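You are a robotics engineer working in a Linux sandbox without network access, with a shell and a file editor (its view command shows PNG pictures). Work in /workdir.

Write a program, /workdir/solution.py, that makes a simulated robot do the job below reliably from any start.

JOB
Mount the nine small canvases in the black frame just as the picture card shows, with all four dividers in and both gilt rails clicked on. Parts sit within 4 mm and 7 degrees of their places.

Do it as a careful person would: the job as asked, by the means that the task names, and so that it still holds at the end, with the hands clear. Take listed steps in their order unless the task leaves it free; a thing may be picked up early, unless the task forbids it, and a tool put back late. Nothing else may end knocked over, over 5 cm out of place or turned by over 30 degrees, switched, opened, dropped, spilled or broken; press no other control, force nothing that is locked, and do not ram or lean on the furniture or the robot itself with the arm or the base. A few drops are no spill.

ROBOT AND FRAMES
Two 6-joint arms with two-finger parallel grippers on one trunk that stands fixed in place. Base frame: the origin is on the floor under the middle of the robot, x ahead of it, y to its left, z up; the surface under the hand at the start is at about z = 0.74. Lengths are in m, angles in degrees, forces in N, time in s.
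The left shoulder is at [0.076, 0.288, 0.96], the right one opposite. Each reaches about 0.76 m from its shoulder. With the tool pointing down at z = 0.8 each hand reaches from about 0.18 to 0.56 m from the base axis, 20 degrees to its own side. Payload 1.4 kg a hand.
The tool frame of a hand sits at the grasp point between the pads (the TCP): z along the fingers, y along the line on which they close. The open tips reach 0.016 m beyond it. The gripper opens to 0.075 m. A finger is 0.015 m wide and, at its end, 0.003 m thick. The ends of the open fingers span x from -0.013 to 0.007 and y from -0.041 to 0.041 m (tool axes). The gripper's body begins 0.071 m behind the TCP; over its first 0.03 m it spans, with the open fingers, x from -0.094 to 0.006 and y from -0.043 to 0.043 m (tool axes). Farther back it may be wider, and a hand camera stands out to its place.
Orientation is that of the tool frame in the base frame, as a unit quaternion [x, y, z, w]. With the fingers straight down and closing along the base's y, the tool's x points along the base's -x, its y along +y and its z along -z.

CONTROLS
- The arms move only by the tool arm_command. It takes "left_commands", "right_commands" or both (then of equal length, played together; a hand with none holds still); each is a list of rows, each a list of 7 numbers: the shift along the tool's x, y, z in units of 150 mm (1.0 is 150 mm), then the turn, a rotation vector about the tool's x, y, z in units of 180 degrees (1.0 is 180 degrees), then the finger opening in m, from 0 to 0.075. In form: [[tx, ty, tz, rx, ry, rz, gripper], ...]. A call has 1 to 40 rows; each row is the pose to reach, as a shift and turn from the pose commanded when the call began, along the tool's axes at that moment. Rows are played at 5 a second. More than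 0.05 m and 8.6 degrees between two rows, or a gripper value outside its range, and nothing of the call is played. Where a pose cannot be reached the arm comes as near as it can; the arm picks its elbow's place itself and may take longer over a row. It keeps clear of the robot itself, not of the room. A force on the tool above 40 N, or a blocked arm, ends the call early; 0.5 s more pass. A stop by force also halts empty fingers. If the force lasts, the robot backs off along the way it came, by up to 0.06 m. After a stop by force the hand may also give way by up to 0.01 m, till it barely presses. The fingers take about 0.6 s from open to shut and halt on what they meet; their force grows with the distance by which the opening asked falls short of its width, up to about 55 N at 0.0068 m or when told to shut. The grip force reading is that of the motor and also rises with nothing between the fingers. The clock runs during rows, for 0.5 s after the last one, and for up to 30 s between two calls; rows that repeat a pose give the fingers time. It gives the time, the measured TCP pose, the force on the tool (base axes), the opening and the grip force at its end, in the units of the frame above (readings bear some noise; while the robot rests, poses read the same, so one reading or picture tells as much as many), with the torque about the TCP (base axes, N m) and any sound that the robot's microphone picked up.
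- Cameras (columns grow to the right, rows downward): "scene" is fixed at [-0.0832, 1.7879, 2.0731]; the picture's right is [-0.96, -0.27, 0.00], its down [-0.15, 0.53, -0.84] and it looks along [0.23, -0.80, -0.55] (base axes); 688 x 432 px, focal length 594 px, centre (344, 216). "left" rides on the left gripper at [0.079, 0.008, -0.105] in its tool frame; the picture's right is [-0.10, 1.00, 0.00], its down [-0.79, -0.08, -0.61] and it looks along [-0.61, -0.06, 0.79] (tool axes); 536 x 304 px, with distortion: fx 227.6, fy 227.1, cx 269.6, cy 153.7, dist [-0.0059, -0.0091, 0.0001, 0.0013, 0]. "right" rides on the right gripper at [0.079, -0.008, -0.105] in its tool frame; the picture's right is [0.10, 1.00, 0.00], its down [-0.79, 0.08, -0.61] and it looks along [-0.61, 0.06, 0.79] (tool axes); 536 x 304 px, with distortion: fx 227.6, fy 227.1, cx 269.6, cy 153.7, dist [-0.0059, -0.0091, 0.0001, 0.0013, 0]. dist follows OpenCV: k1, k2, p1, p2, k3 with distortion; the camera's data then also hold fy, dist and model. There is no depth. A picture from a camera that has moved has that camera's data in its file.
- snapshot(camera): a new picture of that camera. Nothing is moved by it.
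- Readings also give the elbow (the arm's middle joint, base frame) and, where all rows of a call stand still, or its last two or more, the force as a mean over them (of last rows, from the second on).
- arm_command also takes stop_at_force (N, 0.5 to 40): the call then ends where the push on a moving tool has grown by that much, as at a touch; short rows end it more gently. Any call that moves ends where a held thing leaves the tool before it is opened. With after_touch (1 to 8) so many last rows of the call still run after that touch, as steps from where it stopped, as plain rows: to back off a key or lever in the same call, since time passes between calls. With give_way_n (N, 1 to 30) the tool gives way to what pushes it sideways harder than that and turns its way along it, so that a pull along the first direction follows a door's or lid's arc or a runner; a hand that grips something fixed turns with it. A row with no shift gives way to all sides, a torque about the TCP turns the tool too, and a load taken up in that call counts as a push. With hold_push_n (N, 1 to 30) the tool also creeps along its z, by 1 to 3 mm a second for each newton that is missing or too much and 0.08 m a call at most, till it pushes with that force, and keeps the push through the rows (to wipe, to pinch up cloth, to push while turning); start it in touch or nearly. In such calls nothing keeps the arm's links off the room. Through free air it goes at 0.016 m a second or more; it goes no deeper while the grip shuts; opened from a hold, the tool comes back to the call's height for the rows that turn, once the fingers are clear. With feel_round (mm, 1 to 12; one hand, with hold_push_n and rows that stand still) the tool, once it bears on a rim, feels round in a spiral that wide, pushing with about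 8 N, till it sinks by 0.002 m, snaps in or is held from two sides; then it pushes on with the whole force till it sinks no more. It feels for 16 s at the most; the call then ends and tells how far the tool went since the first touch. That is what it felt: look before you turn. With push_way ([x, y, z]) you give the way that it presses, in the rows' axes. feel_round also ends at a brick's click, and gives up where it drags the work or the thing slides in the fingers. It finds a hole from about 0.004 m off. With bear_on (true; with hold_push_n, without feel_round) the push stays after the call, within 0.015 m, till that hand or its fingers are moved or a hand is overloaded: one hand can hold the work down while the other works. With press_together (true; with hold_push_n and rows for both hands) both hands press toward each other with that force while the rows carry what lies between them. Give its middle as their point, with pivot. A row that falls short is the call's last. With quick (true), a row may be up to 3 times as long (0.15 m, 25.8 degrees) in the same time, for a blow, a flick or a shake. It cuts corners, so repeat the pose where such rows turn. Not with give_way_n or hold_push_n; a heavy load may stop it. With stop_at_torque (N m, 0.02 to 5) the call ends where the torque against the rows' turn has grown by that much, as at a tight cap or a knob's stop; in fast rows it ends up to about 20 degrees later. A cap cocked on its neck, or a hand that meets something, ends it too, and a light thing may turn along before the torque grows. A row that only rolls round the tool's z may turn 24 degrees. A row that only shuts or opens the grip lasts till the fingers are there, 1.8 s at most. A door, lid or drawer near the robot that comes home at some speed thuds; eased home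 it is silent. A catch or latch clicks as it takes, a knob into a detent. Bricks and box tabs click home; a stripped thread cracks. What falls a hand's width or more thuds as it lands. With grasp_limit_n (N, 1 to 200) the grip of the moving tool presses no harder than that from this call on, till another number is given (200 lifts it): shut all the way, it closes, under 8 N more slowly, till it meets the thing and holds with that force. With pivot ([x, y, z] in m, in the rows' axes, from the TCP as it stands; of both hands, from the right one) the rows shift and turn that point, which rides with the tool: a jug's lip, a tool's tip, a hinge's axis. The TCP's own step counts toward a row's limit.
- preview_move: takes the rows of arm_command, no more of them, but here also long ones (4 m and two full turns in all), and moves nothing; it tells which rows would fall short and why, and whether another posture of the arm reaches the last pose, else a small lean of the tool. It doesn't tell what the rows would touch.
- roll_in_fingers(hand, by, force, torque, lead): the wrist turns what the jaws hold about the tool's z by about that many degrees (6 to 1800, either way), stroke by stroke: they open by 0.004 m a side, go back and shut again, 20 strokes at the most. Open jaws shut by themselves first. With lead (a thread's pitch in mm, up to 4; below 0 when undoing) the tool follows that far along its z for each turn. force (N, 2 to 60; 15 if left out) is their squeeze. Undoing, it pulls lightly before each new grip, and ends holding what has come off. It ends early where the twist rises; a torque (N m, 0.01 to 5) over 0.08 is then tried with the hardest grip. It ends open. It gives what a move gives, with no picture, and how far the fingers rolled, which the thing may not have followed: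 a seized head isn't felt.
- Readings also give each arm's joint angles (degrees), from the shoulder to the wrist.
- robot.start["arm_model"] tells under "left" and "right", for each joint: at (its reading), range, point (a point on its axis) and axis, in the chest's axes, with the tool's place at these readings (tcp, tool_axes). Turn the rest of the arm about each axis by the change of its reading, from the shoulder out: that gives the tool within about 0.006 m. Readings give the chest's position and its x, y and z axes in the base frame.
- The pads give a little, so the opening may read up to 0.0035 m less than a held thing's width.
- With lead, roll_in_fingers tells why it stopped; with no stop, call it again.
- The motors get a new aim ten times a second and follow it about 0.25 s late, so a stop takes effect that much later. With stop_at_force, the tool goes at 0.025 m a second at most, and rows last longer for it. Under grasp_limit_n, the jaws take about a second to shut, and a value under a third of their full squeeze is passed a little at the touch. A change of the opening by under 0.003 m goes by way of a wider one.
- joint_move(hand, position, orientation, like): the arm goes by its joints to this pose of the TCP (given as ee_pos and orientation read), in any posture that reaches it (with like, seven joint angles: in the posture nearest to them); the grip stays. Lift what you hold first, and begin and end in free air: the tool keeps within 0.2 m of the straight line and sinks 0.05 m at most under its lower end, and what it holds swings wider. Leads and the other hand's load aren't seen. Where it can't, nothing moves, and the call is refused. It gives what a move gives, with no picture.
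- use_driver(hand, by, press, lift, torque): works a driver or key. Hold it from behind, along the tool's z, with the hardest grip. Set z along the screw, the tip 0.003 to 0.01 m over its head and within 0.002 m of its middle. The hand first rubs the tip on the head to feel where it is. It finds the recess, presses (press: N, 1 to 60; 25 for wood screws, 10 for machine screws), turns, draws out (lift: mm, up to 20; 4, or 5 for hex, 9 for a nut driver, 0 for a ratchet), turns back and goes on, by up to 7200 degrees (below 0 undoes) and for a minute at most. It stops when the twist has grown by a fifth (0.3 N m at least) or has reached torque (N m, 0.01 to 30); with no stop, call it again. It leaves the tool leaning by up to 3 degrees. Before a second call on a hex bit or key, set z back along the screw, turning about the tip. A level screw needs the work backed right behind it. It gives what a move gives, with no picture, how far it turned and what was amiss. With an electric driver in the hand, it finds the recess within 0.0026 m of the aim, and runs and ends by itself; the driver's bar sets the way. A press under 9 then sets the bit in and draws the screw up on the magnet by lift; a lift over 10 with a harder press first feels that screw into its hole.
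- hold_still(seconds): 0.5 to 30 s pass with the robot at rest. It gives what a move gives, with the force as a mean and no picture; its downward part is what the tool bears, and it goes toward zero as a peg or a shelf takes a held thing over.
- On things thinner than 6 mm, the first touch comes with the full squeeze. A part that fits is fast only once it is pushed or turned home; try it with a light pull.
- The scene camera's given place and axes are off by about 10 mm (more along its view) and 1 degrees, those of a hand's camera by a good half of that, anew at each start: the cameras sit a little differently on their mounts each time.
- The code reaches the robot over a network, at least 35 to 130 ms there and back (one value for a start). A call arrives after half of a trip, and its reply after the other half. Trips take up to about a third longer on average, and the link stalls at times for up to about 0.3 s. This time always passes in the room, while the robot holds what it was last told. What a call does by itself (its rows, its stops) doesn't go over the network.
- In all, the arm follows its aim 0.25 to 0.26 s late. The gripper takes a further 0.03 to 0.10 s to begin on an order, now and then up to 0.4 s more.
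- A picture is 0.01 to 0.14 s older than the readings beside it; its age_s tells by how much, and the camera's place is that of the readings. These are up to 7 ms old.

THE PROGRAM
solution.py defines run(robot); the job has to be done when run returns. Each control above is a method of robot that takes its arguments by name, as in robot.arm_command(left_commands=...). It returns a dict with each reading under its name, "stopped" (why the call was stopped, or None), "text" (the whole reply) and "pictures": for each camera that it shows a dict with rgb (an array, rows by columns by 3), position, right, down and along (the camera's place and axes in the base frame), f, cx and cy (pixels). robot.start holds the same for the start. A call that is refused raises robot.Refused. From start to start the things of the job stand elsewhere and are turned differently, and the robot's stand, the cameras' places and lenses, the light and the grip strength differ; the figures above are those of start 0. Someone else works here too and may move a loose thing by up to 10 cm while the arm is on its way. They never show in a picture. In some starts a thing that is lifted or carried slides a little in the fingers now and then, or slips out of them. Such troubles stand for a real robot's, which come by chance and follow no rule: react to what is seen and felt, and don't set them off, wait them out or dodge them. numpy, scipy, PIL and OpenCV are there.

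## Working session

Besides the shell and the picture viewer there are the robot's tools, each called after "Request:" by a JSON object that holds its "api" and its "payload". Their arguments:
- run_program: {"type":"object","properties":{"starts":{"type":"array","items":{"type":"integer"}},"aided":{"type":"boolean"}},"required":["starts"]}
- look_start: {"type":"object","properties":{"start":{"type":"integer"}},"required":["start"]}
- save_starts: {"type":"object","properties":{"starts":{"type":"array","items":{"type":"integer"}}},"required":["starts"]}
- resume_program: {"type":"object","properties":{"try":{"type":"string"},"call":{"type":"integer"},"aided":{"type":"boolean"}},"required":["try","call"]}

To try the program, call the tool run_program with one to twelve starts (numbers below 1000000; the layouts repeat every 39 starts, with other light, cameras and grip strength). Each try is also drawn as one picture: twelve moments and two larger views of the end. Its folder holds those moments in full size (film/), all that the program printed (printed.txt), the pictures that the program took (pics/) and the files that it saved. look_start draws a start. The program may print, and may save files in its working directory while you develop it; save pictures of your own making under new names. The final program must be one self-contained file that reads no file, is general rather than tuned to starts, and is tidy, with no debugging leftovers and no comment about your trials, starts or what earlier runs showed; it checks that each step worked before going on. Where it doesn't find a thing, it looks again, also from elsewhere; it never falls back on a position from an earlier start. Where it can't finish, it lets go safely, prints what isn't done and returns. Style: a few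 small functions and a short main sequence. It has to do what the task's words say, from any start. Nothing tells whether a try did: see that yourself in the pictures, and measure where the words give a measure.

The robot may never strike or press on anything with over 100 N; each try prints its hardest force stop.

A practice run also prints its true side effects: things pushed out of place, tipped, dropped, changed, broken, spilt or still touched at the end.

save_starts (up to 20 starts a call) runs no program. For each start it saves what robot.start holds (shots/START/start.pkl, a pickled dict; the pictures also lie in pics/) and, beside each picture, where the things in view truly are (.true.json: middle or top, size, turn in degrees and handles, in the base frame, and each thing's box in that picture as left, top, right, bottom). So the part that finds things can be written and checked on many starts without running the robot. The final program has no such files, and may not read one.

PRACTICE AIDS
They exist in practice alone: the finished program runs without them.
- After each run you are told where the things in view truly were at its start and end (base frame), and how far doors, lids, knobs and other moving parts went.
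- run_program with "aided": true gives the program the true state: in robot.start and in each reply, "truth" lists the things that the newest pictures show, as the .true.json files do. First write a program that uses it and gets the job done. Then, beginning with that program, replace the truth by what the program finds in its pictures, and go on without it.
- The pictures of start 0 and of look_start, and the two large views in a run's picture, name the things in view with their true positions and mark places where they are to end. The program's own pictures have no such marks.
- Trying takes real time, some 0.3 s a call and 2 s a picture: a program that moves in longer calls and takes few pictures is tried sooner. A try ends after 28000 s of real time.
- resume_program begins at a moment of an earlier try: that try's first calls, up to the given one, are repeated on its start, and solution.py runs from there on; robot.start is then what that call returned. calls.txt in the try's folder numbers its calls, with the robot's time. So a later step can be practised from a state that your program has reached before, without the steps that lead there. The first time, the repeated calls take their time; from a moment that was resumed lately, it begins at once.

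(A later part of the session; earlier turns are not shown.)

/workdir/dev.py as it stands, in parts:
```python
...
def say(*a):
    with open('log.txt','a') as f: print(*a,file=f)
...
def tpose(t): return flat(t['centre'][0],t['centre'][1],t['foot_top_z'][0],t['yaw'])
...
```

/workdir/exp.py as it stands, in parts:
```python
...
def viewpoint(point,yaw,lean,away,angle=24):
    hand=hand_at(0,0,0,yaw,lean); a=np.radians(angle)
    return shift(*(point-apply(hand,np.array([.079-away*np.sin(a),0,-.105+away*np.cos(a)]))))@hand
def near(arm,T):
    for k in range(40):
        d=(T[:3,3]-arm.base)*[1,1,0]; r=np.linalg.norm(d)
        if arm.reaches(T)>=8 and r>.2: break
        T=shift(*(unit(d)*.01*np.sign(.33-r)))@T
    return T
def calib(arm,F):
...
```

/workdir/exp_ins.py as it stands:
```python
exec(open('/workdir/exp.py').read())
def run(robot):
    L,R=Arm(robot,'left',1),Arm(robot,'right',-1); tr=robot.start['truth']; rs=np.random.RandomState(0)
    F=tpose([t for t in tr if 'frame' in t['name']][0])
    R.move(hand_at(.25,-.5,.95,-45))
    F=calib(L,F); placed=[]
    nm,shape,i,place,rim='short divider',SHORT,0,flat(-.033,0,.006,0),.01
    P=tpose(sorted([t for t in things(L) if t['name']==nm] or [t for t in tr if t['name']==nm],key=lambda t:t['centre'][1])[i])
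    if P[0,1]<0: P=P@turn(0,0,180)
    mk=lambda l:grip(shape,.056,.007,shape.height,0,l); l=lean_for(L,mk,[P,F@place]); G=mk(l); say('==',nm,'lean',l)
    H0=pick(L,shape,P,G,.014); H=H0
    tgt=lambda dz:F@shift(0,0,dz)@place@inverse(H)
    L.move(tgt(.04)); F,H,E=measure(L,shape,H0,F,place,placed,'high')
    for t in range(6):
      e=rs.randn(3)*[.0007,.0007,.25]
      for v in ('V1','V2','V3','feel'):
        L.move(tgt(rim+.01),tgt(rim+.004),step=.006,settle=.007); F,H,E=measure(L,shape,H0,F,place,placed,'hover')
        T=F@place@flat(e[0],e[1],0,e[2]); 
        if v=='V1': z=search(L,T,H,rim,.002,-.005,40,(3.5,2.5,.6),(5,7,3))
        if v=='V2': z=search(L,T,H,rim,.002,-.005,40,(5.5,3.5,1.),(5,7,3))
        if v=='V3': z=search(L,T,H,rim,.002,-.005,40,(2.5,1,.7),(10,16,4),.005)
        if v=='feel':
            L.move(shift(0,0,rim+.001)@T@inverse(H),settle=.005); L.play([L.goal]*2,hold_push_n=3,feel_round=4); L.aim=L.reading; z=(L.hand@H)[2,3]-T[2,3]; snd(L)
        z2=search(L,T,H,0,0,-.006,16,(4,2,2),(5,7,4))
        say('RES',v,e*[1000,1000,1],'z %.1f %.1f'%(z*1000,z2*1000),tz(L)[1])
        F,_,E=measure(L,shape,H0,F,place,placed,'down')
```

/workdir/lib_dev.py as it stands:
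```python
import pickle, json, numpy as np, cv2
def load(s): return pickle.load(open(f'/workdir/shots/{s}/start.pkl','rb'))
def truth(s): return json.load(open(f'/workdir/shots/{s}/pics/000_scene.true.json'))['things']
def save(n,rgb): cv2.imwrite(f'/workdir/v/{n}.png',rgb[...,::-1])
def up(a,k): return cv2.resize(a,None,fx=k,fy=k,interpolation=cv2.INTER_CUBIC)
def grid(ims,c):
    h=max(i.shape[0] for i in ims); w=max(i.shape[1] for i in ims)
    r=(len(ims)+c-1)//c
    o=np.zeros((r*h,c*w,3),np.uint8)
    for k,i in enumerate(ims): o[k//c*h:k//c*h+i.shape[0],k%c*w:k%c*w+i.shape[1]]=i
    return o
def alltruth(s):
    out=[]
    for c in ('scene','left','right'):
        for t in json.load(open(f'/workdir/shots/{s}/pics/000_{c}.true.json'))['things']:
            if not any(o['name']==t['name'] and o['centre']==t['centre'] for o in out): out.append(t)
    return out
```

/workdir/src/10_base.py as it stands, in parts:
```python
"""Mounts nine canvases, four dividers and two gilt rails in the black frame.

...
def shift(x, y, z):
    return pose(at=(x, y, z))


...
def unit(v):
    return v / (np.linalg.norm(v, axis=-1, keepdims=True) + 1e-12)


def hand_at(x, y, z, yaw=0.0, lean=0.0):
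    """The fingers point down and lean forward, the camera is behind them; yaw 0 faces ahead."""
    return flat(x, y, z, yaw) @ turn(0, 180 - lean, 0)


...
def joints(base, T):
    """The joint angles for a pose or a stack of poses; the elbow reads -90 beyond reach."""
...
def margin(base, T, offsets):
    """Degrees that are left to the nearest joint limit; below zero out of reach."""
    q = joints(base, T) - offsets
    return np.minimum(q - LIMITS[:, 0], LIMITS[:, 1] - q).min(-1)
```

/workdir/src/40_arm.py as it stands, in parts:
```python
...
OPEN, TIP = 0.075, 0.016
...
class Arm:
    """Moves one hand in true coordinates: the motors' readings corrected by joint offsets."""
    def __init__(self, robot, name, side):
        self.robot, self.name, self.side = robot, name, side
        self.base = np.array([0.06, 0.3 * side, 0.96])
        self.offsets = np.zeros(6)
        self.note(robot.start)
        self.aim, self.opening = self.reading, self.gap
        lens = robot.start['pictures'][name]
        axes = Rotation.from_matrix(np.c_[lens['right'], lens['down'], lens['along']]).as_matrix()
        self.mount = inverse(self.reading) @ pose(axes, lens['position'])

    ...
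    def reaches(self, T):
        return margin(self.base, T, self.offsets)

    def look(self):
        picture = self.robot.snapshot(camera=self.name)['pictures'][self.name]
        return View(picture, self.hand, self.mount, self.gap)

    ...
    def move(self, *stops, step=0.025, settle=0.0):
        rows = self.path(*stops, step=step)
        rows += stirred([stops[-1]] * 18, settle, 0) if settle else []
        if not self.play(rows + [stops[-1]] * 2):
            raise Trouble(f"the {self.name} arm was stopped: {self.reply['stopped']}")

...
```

View /workdir/v/s8.png

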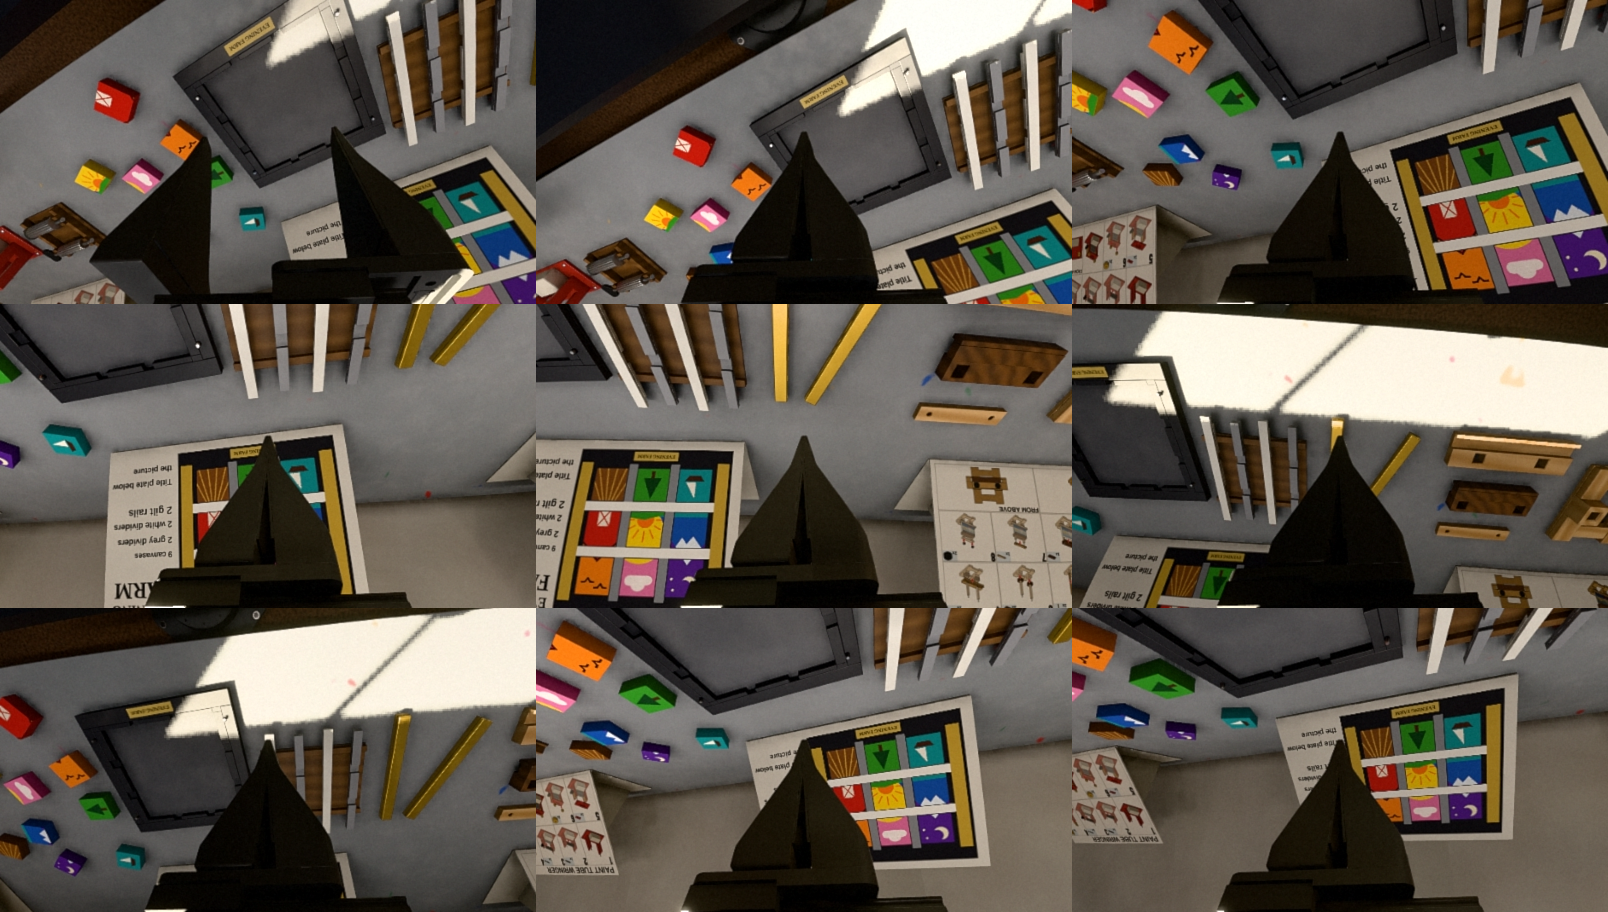

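View /workdir/v/s8b.png

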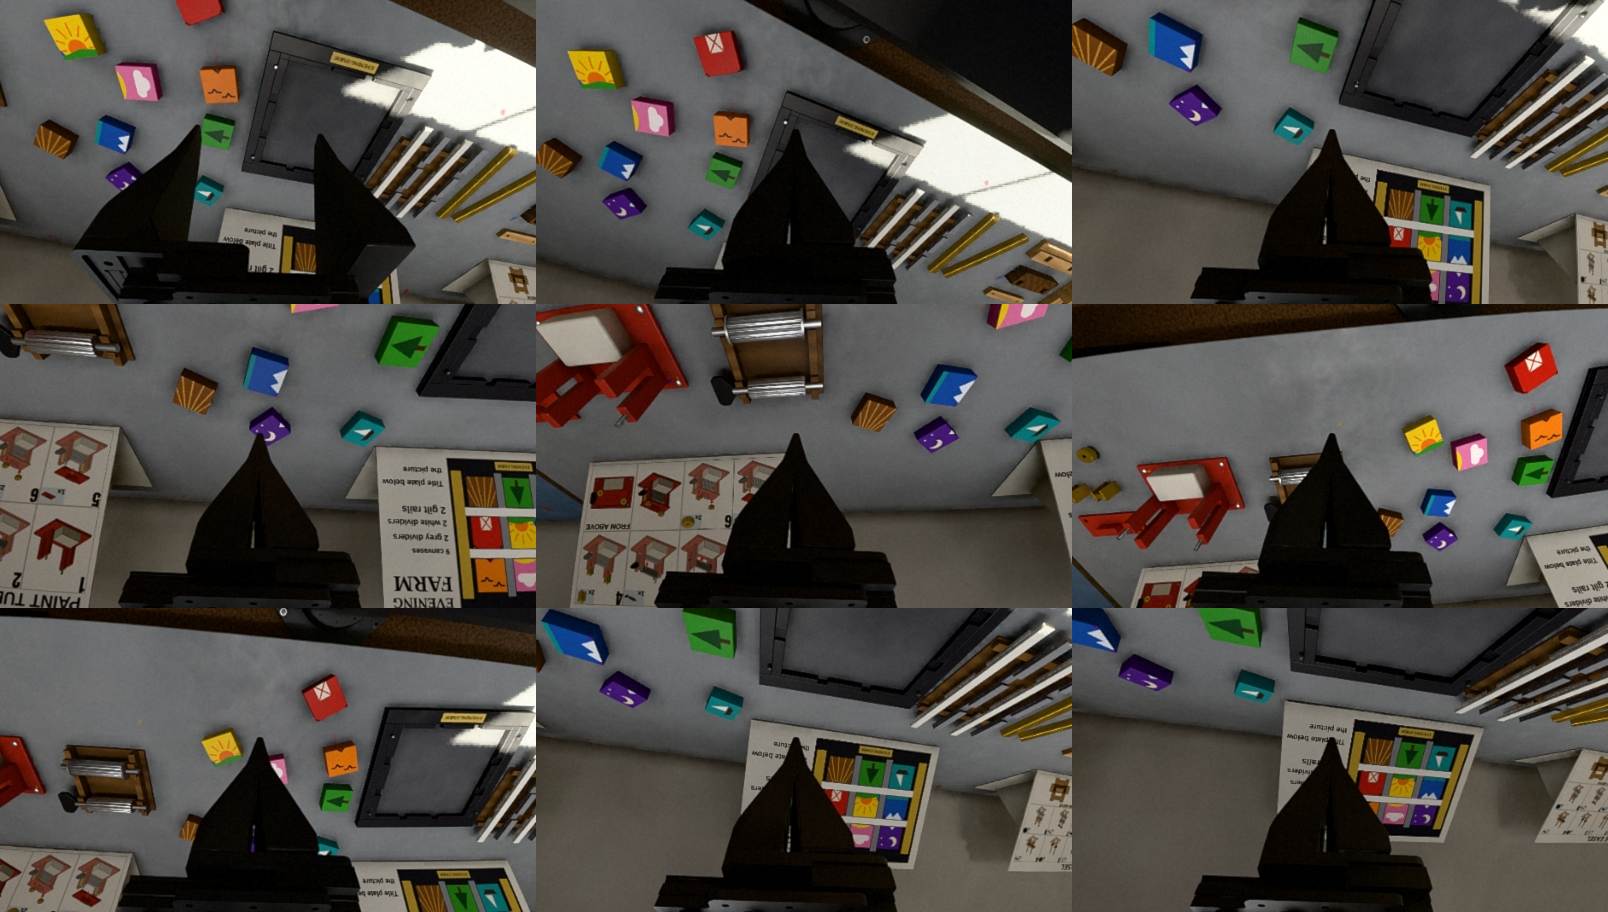

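View /workdir/v/s8c.png

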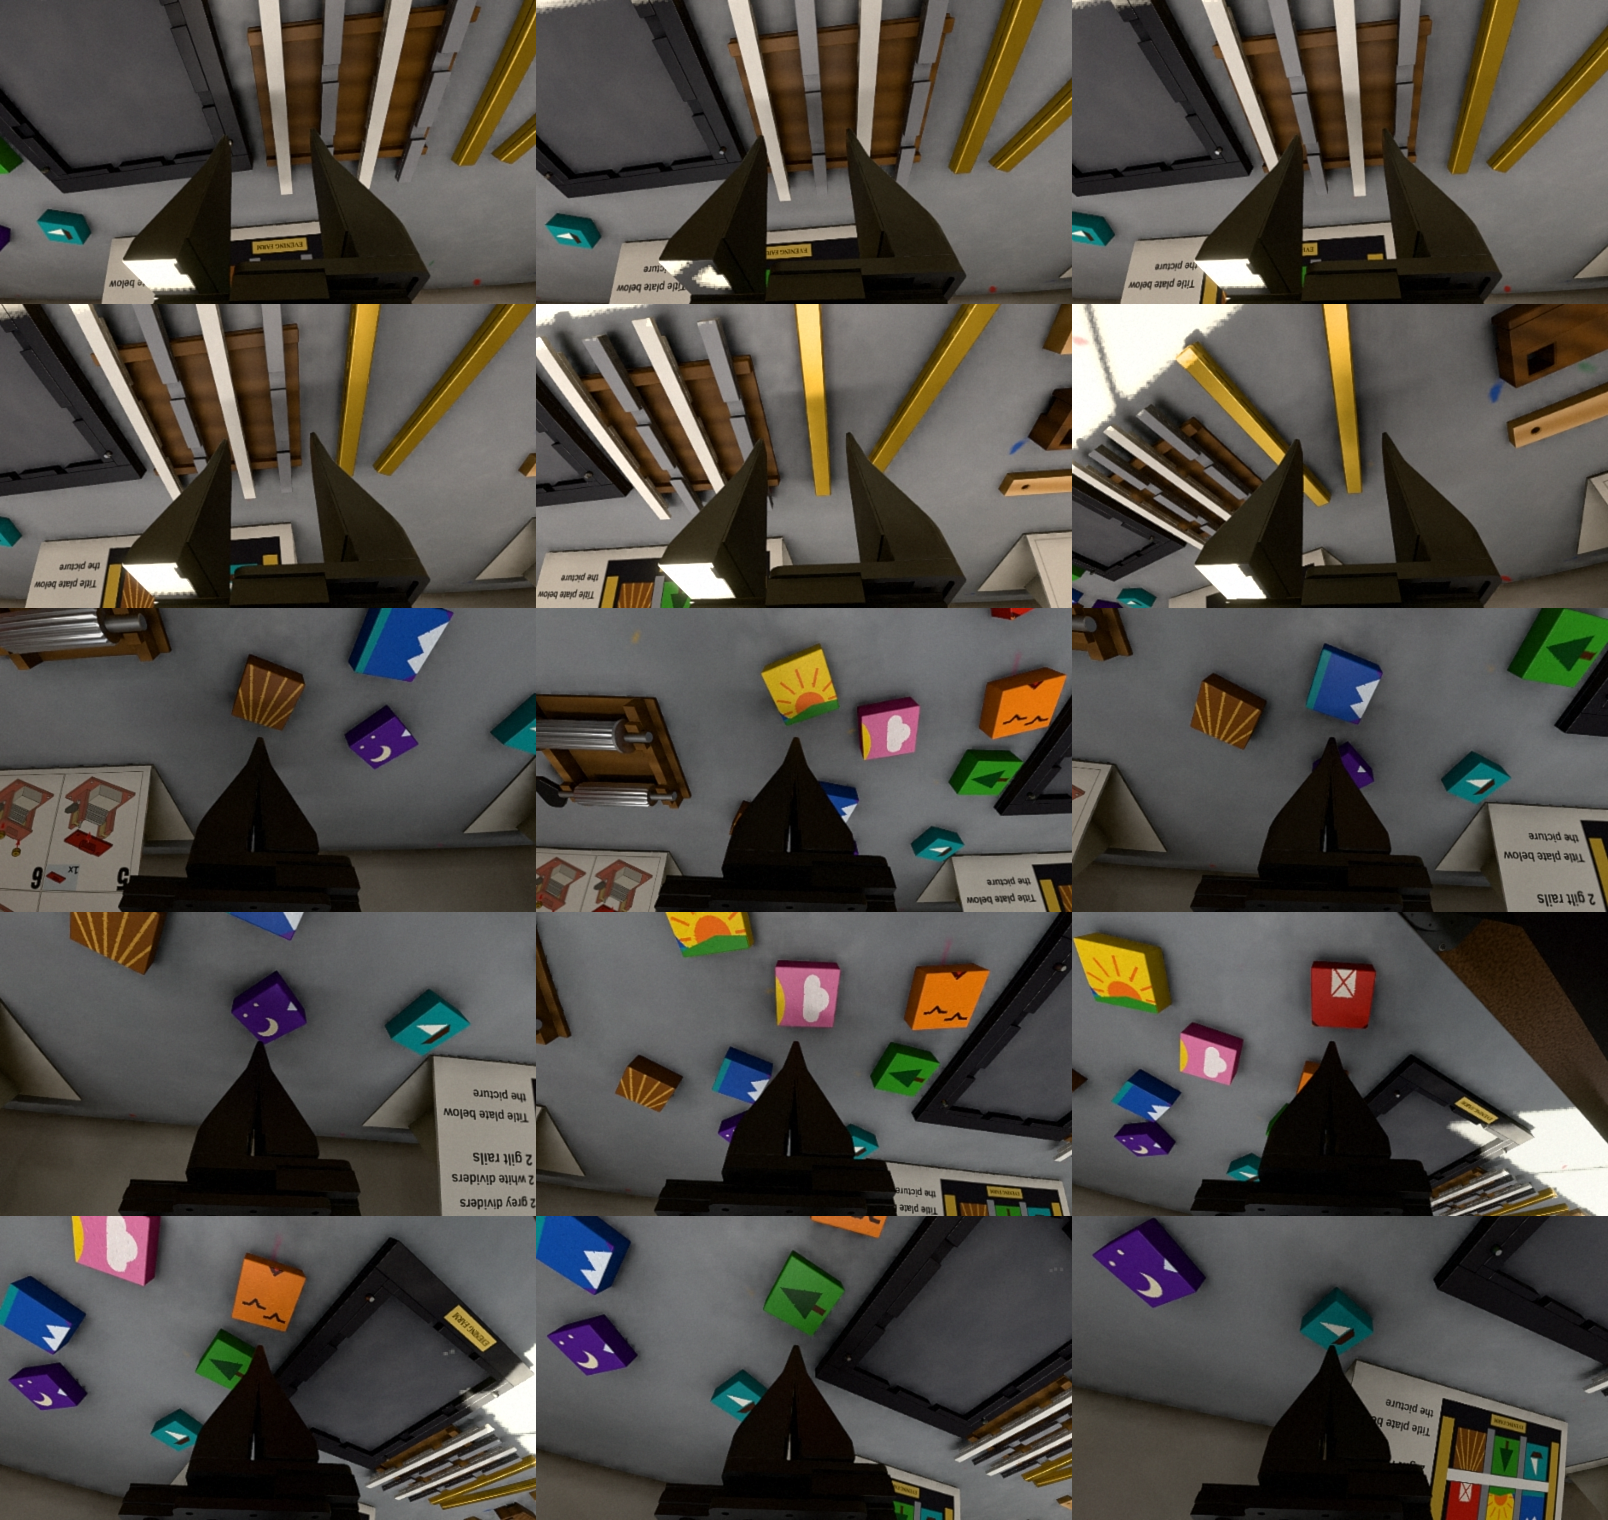

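```bash
cd /workdir; cat > t10.py <<'E'
from lib_dev import *
ims=[];K=260
for s in range(39):
    im=np.full((int(.8*K),int(1.3*K),3),255,np.uint8)
    P=lambda x,y:(int((.65-y)*K*16),int((.85-x)*K*16))
    for sy in(1,-1):
        for r in(.49,.62): cv2.circle(im,P(.06,.3*sy),int(r*K*16),(200,200,200),1,cv2.LINE_AA,4)
    rr=[]
    for t in alltruth(s):
        c=np.array(t['centre'][:2]);a=np.radians(t['yaw']);R=np.array([[np.cos(a),-np.sin(a)],[np.sin(a),np.cos(a)]])
        h=np.array(t['size'][:2])/2; n=t['name']
        col=(200,0,0) if 'canvas' in n else (0,0,0) if 'frame' in n else (200,150,0) if 'gilt' in n else (0,0,200) if 'divider' in n else (0,160,0)
        cv2.polylines(im,[np.array([P(*(c+R@(h*k))) for k in((1,1),(1,-1),(-1,-1),(-1,1))])],True,col,1,cv2.LINE_AA,4)
        if 'canvas' in n: rr.append(round(float(np.hypot(c[0]-.06,c[1]+.3)),2))
    print(s,len(rr),[r for r in sorted(rr) if r>.58 or r<.22],end='; ')
    cv2.putText(im,str(s),(4,16),0,.6,(0,0,0),1); im[-1]=0;im[:,-1]=0; ims.append(im)
save('lay',grid(ims,5))
E
python3 t10.py
```

```text
0 8 [0.64]; 1 9 [0.21]; 2 9 [0.59, 0.65]; 3 9 [0.69, 0.71, 0.75]; 4 8 [0.2, 0.21]; 5 9 [0.19, 0.21, 0.63]; 6 9 []; 7 9 [0.18, 0.18]; 8 9 []; 9 9 [0.65]; 10 9 [0.6]; 11 9 [0.21]; 12 9 [0.59, 0.67, 0.68]; 13 9 [0.2]; 14 9 [0.59, 0.64, 0.67, 0.67]; 15 9 [0.67]; 16 9 [0.64]; 17 9 [0.62]; 18 9 []; 19 9 [0.63]; 20 9 [0.61, 0.69]; 21 9 [0.6]; 22 9 [0.18]; 23 9 [0.15, 0.18]; 24 9 [0.59, 0.62]; 25 9 [0.66]; 26 9 []; 27 9 [0.6]; 28 9 [0.61, 0.7]; 29 9 [0.62]; 30 9 [0.61, 0.62, 0.63]; 31 9 []; 32 9 []; 33 9 [0.2, 0.63]; 34 9 [0.21, 0.65]; 35 9 [0.64, 0.7]; 36 9 [0.63, 0.68]; 37 9 [0.15, 0.19]; 38 9 [0.6, 0.63, 0.66]; 
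```

View /workdir/v/lay.png

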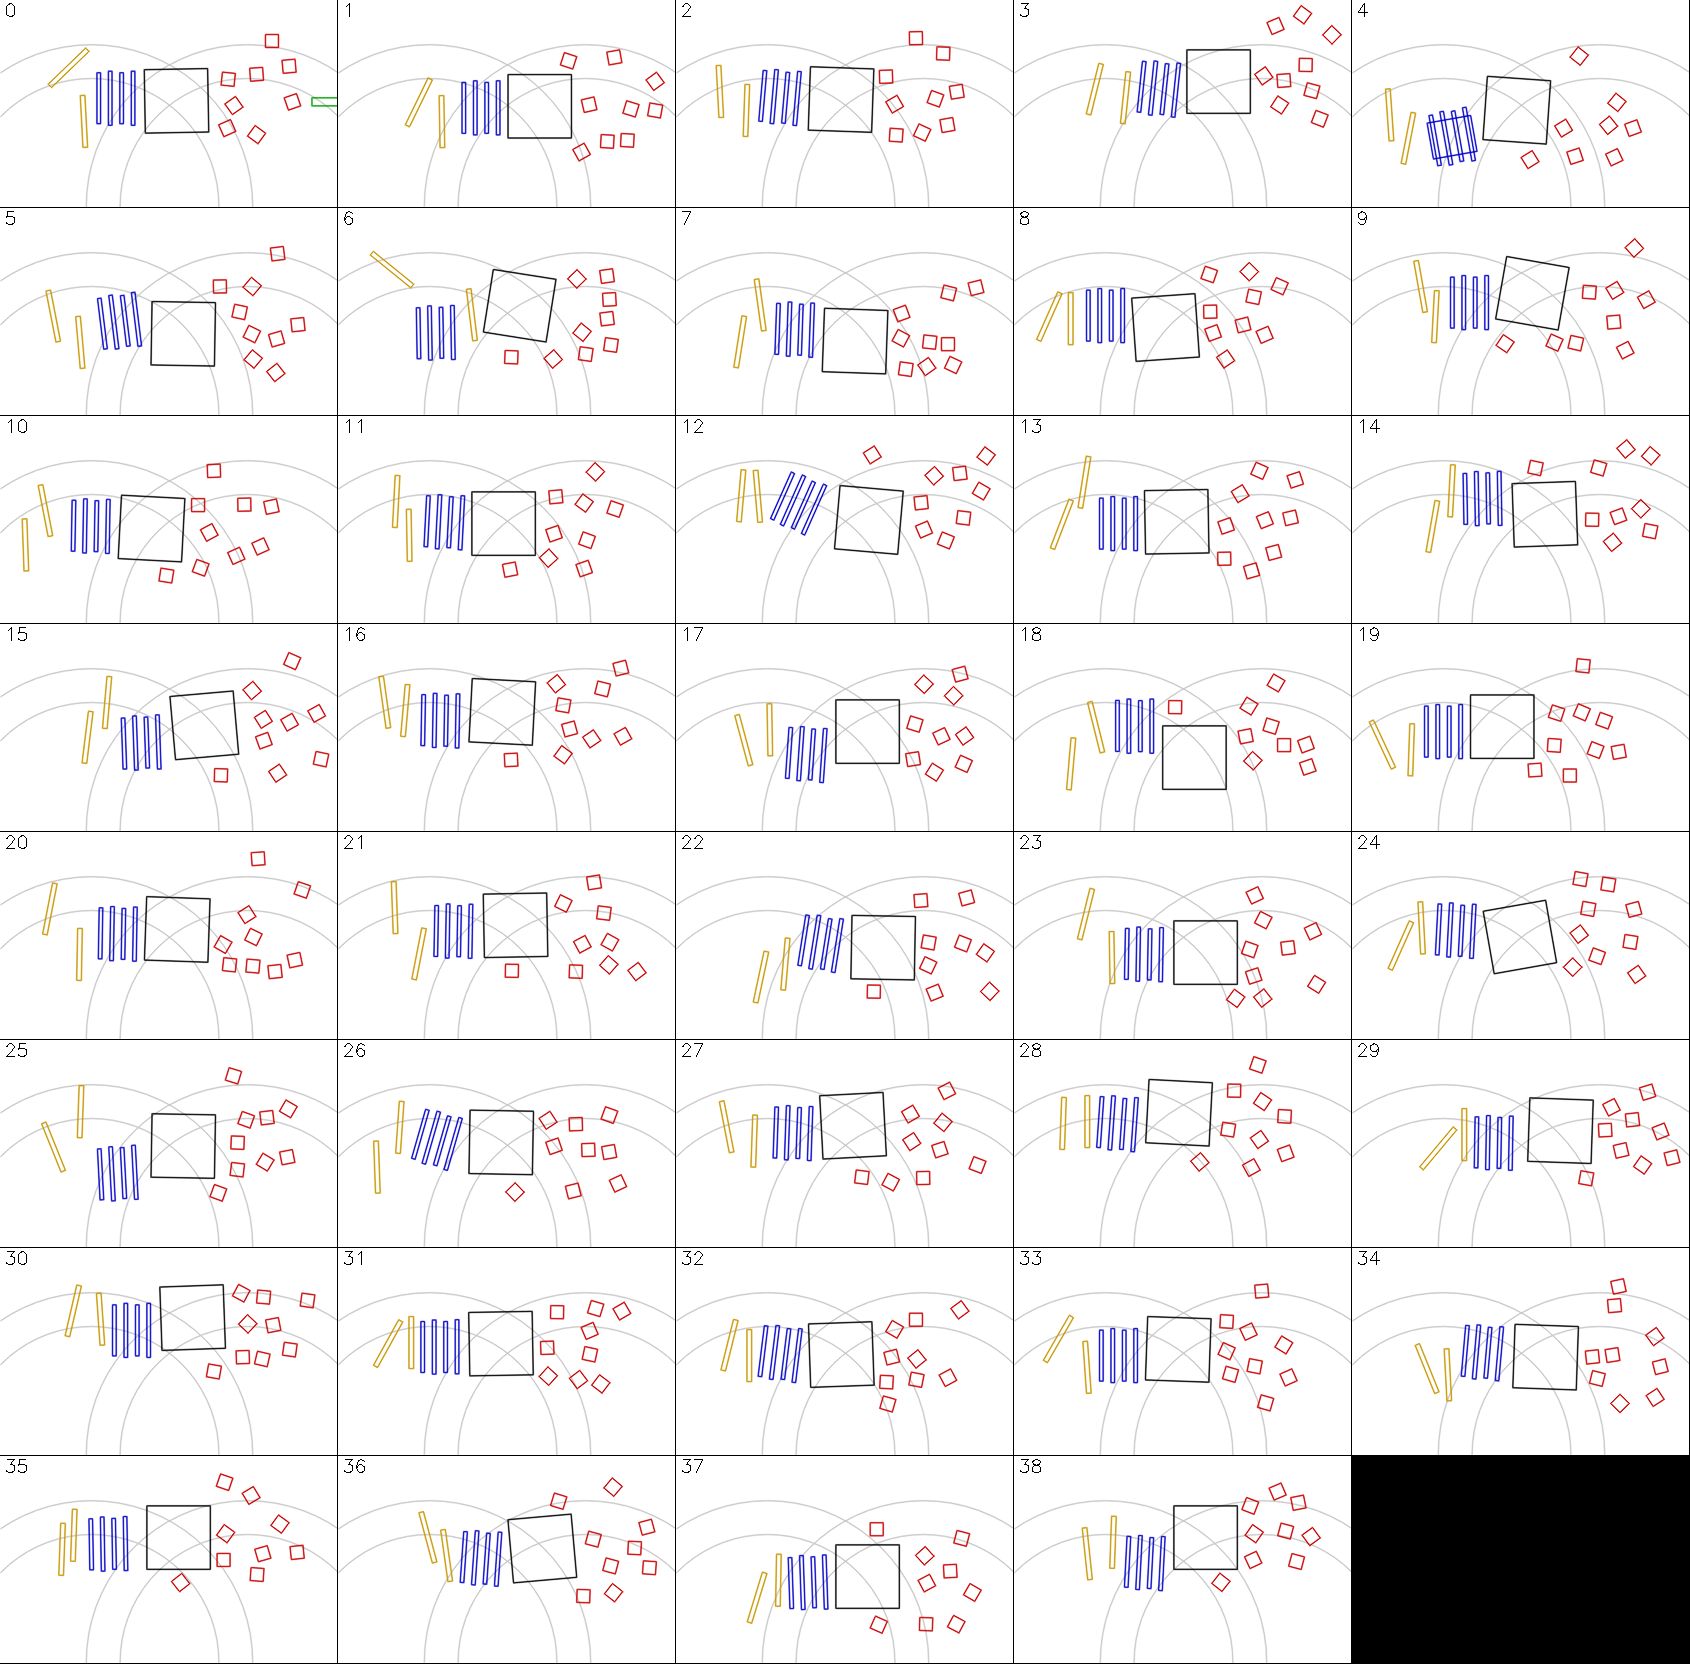

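```bash
cd /workdir; python3 - <<'E'
s=open('src/40_arm.py').read()
s=s.replace("self.aim, self.opening = self.reading, self.gap","self.aim, self.opening = self.reading, OPEN")
open('src/40_arm.py','w').write(s)
s=open('exp.py').read()
s=s.replace("""        if arm.reaches(T)>=8 and r>.2: break
        T=shift(*(unit(d)*.01*np.sign(.33-r)))@T""","""        if arm.reaches(T)>=8 and r>.19: break
        T=shift(*(unit(d)*.01*np.sign(.3-r)))@shift(0,0,-.004*(T[2,3]>.9))@T""")
open('exp.py','w').write(s)
E
cat > solution.py <<'E'
exec(open('/workdir/exp.py').read())
def around(A,r,swing,z,yaw,lean):
    return hand_at(*(A.base[:2]+r*np.array([np.cos(np.radians(swing)),A.side*np.sin(np.radians(swing))])),z,yaw*A.side,lean)
def run(robot):
    L,R=Arm(robot,'left',1),Arm(robot,'right',-1); tr=list(robot.start['truth']); t0=time.time()
    for A,B in ((L,R),(R,L)):
        s=A.side; B.move(around(B,.24,55,.96,55,0))
        TAG[0]='first'; A.move(around(A,.33,-45,.96,-15,0)); tr=A.look().truth+tr
        F=calib(A,tpose([t for t in tr if 'frame' in t['name']][0])); TAG[0]='survey'
        for r,sw,yaw,lean in ((.28,-50,-20,-8),(.42,-30,-15,6),(.42,-4,0,6),(.42,22,10,6),(.22,40,10,-8),(.2,-10,0,-8)):
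            A.move(near(A,around(A,r,sw,.94,yaw,lean))); tr=A.look().truth+tr
        TAG[0]='card'
        for y in (.12,-.04):
            A.move(near(A,hand_at(F[0,3]-.02,F[1,3]+y*s,.92,-10*s,30))); A.look()
        TAG[0]='close'; seen=[]
        for t in tr:
            if not any(o['name']==t['name'] and np.linalg.norm(np.subtract(o['centre'],t['centre']))<.02 for o in seen): seen.append(t)
        for t in sorted(seen,key=lambda t:t['centre'][1]):
            c=np.array(t['centre'],float); d=c-A.base
            if s==1 and (t['name'] in('short divider','long divider','gilt rail')):
                A.opening=.05; A.move(near(A,viewpoint(c,(t['yaw']+180)%180-90,0,.24,27))); A.look()
            if s==-1 and 'canvas' in t['name']:
                A.move(near(A,viewpoint(c,np.degrees(np.arctan2(d[1],d[0])),np.clip((np.hypot(*d[:2])-.45)*120,0,28),.2,20))); A.look()
        A.move(near(A,shift(0,0,.05)@A.goal))
    say('real',time.time()-t0,'sim',A.reply['time_s'])
E
python3 - <<'E'
exec(open('/workdir/solution.py').read())
class A: side=1; base=np.array([.06,.3,.96])
for a in [(.24,55,.96,55,0),(.33,-45,.96,-15,0)]+[(r,sw,.94,yaw,lean) for r,sw,yaw,lean in ((.28,-50,-20,-8),(.42,-30,-15,6),(.42,-4,0,6),(.42,22,10,6),(.22,40,10,-8),(.2,-10,0,-8))]:
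    print(a,joints(A.base,around(A,*a)),margin(A.base,around(A,*a),0))
E
```

```text
(0.24, 55, 0.96, 55, 0) [ 55.     2.79 106.29  70.92  -0.    -0.  ] 12.080790714392577
(0.33, -45, 0.96, -15, 0) [-41.58  21.46  83.53  75.01   0.    26.58] 7.987410089201674
(0.28, -50, 0.94, -20, -8) [-44.36  17.58  95.24  74.48  -3.29  24.15] 8.523937927232197
(0.42, -30, 0.94, -15, 6) [-29.12  39.1   60.41  74.67   1.46  14.05] 8.325404643012007
(0.42, -4, 0.94, 0, 6) [-3.76 39.27 60.13 74.61  0.39  3.74] 8.385043990236085
(0.42, 22, 0.94, 10, 6) [ 21.3   39.16  60.3   74.65  -1.17 -11.23] 8.348605470584971
(0.22, 40, 0.94, 10, -8) [ 33.15   4.83 110.62  71.91   3.14 -22.95] 11.088854996026598
(0.2, -10, 0.94, 0, -8) [ -7.5    2.03 113.63  72.28  -1.04   7.43] 10.72186598781883
```

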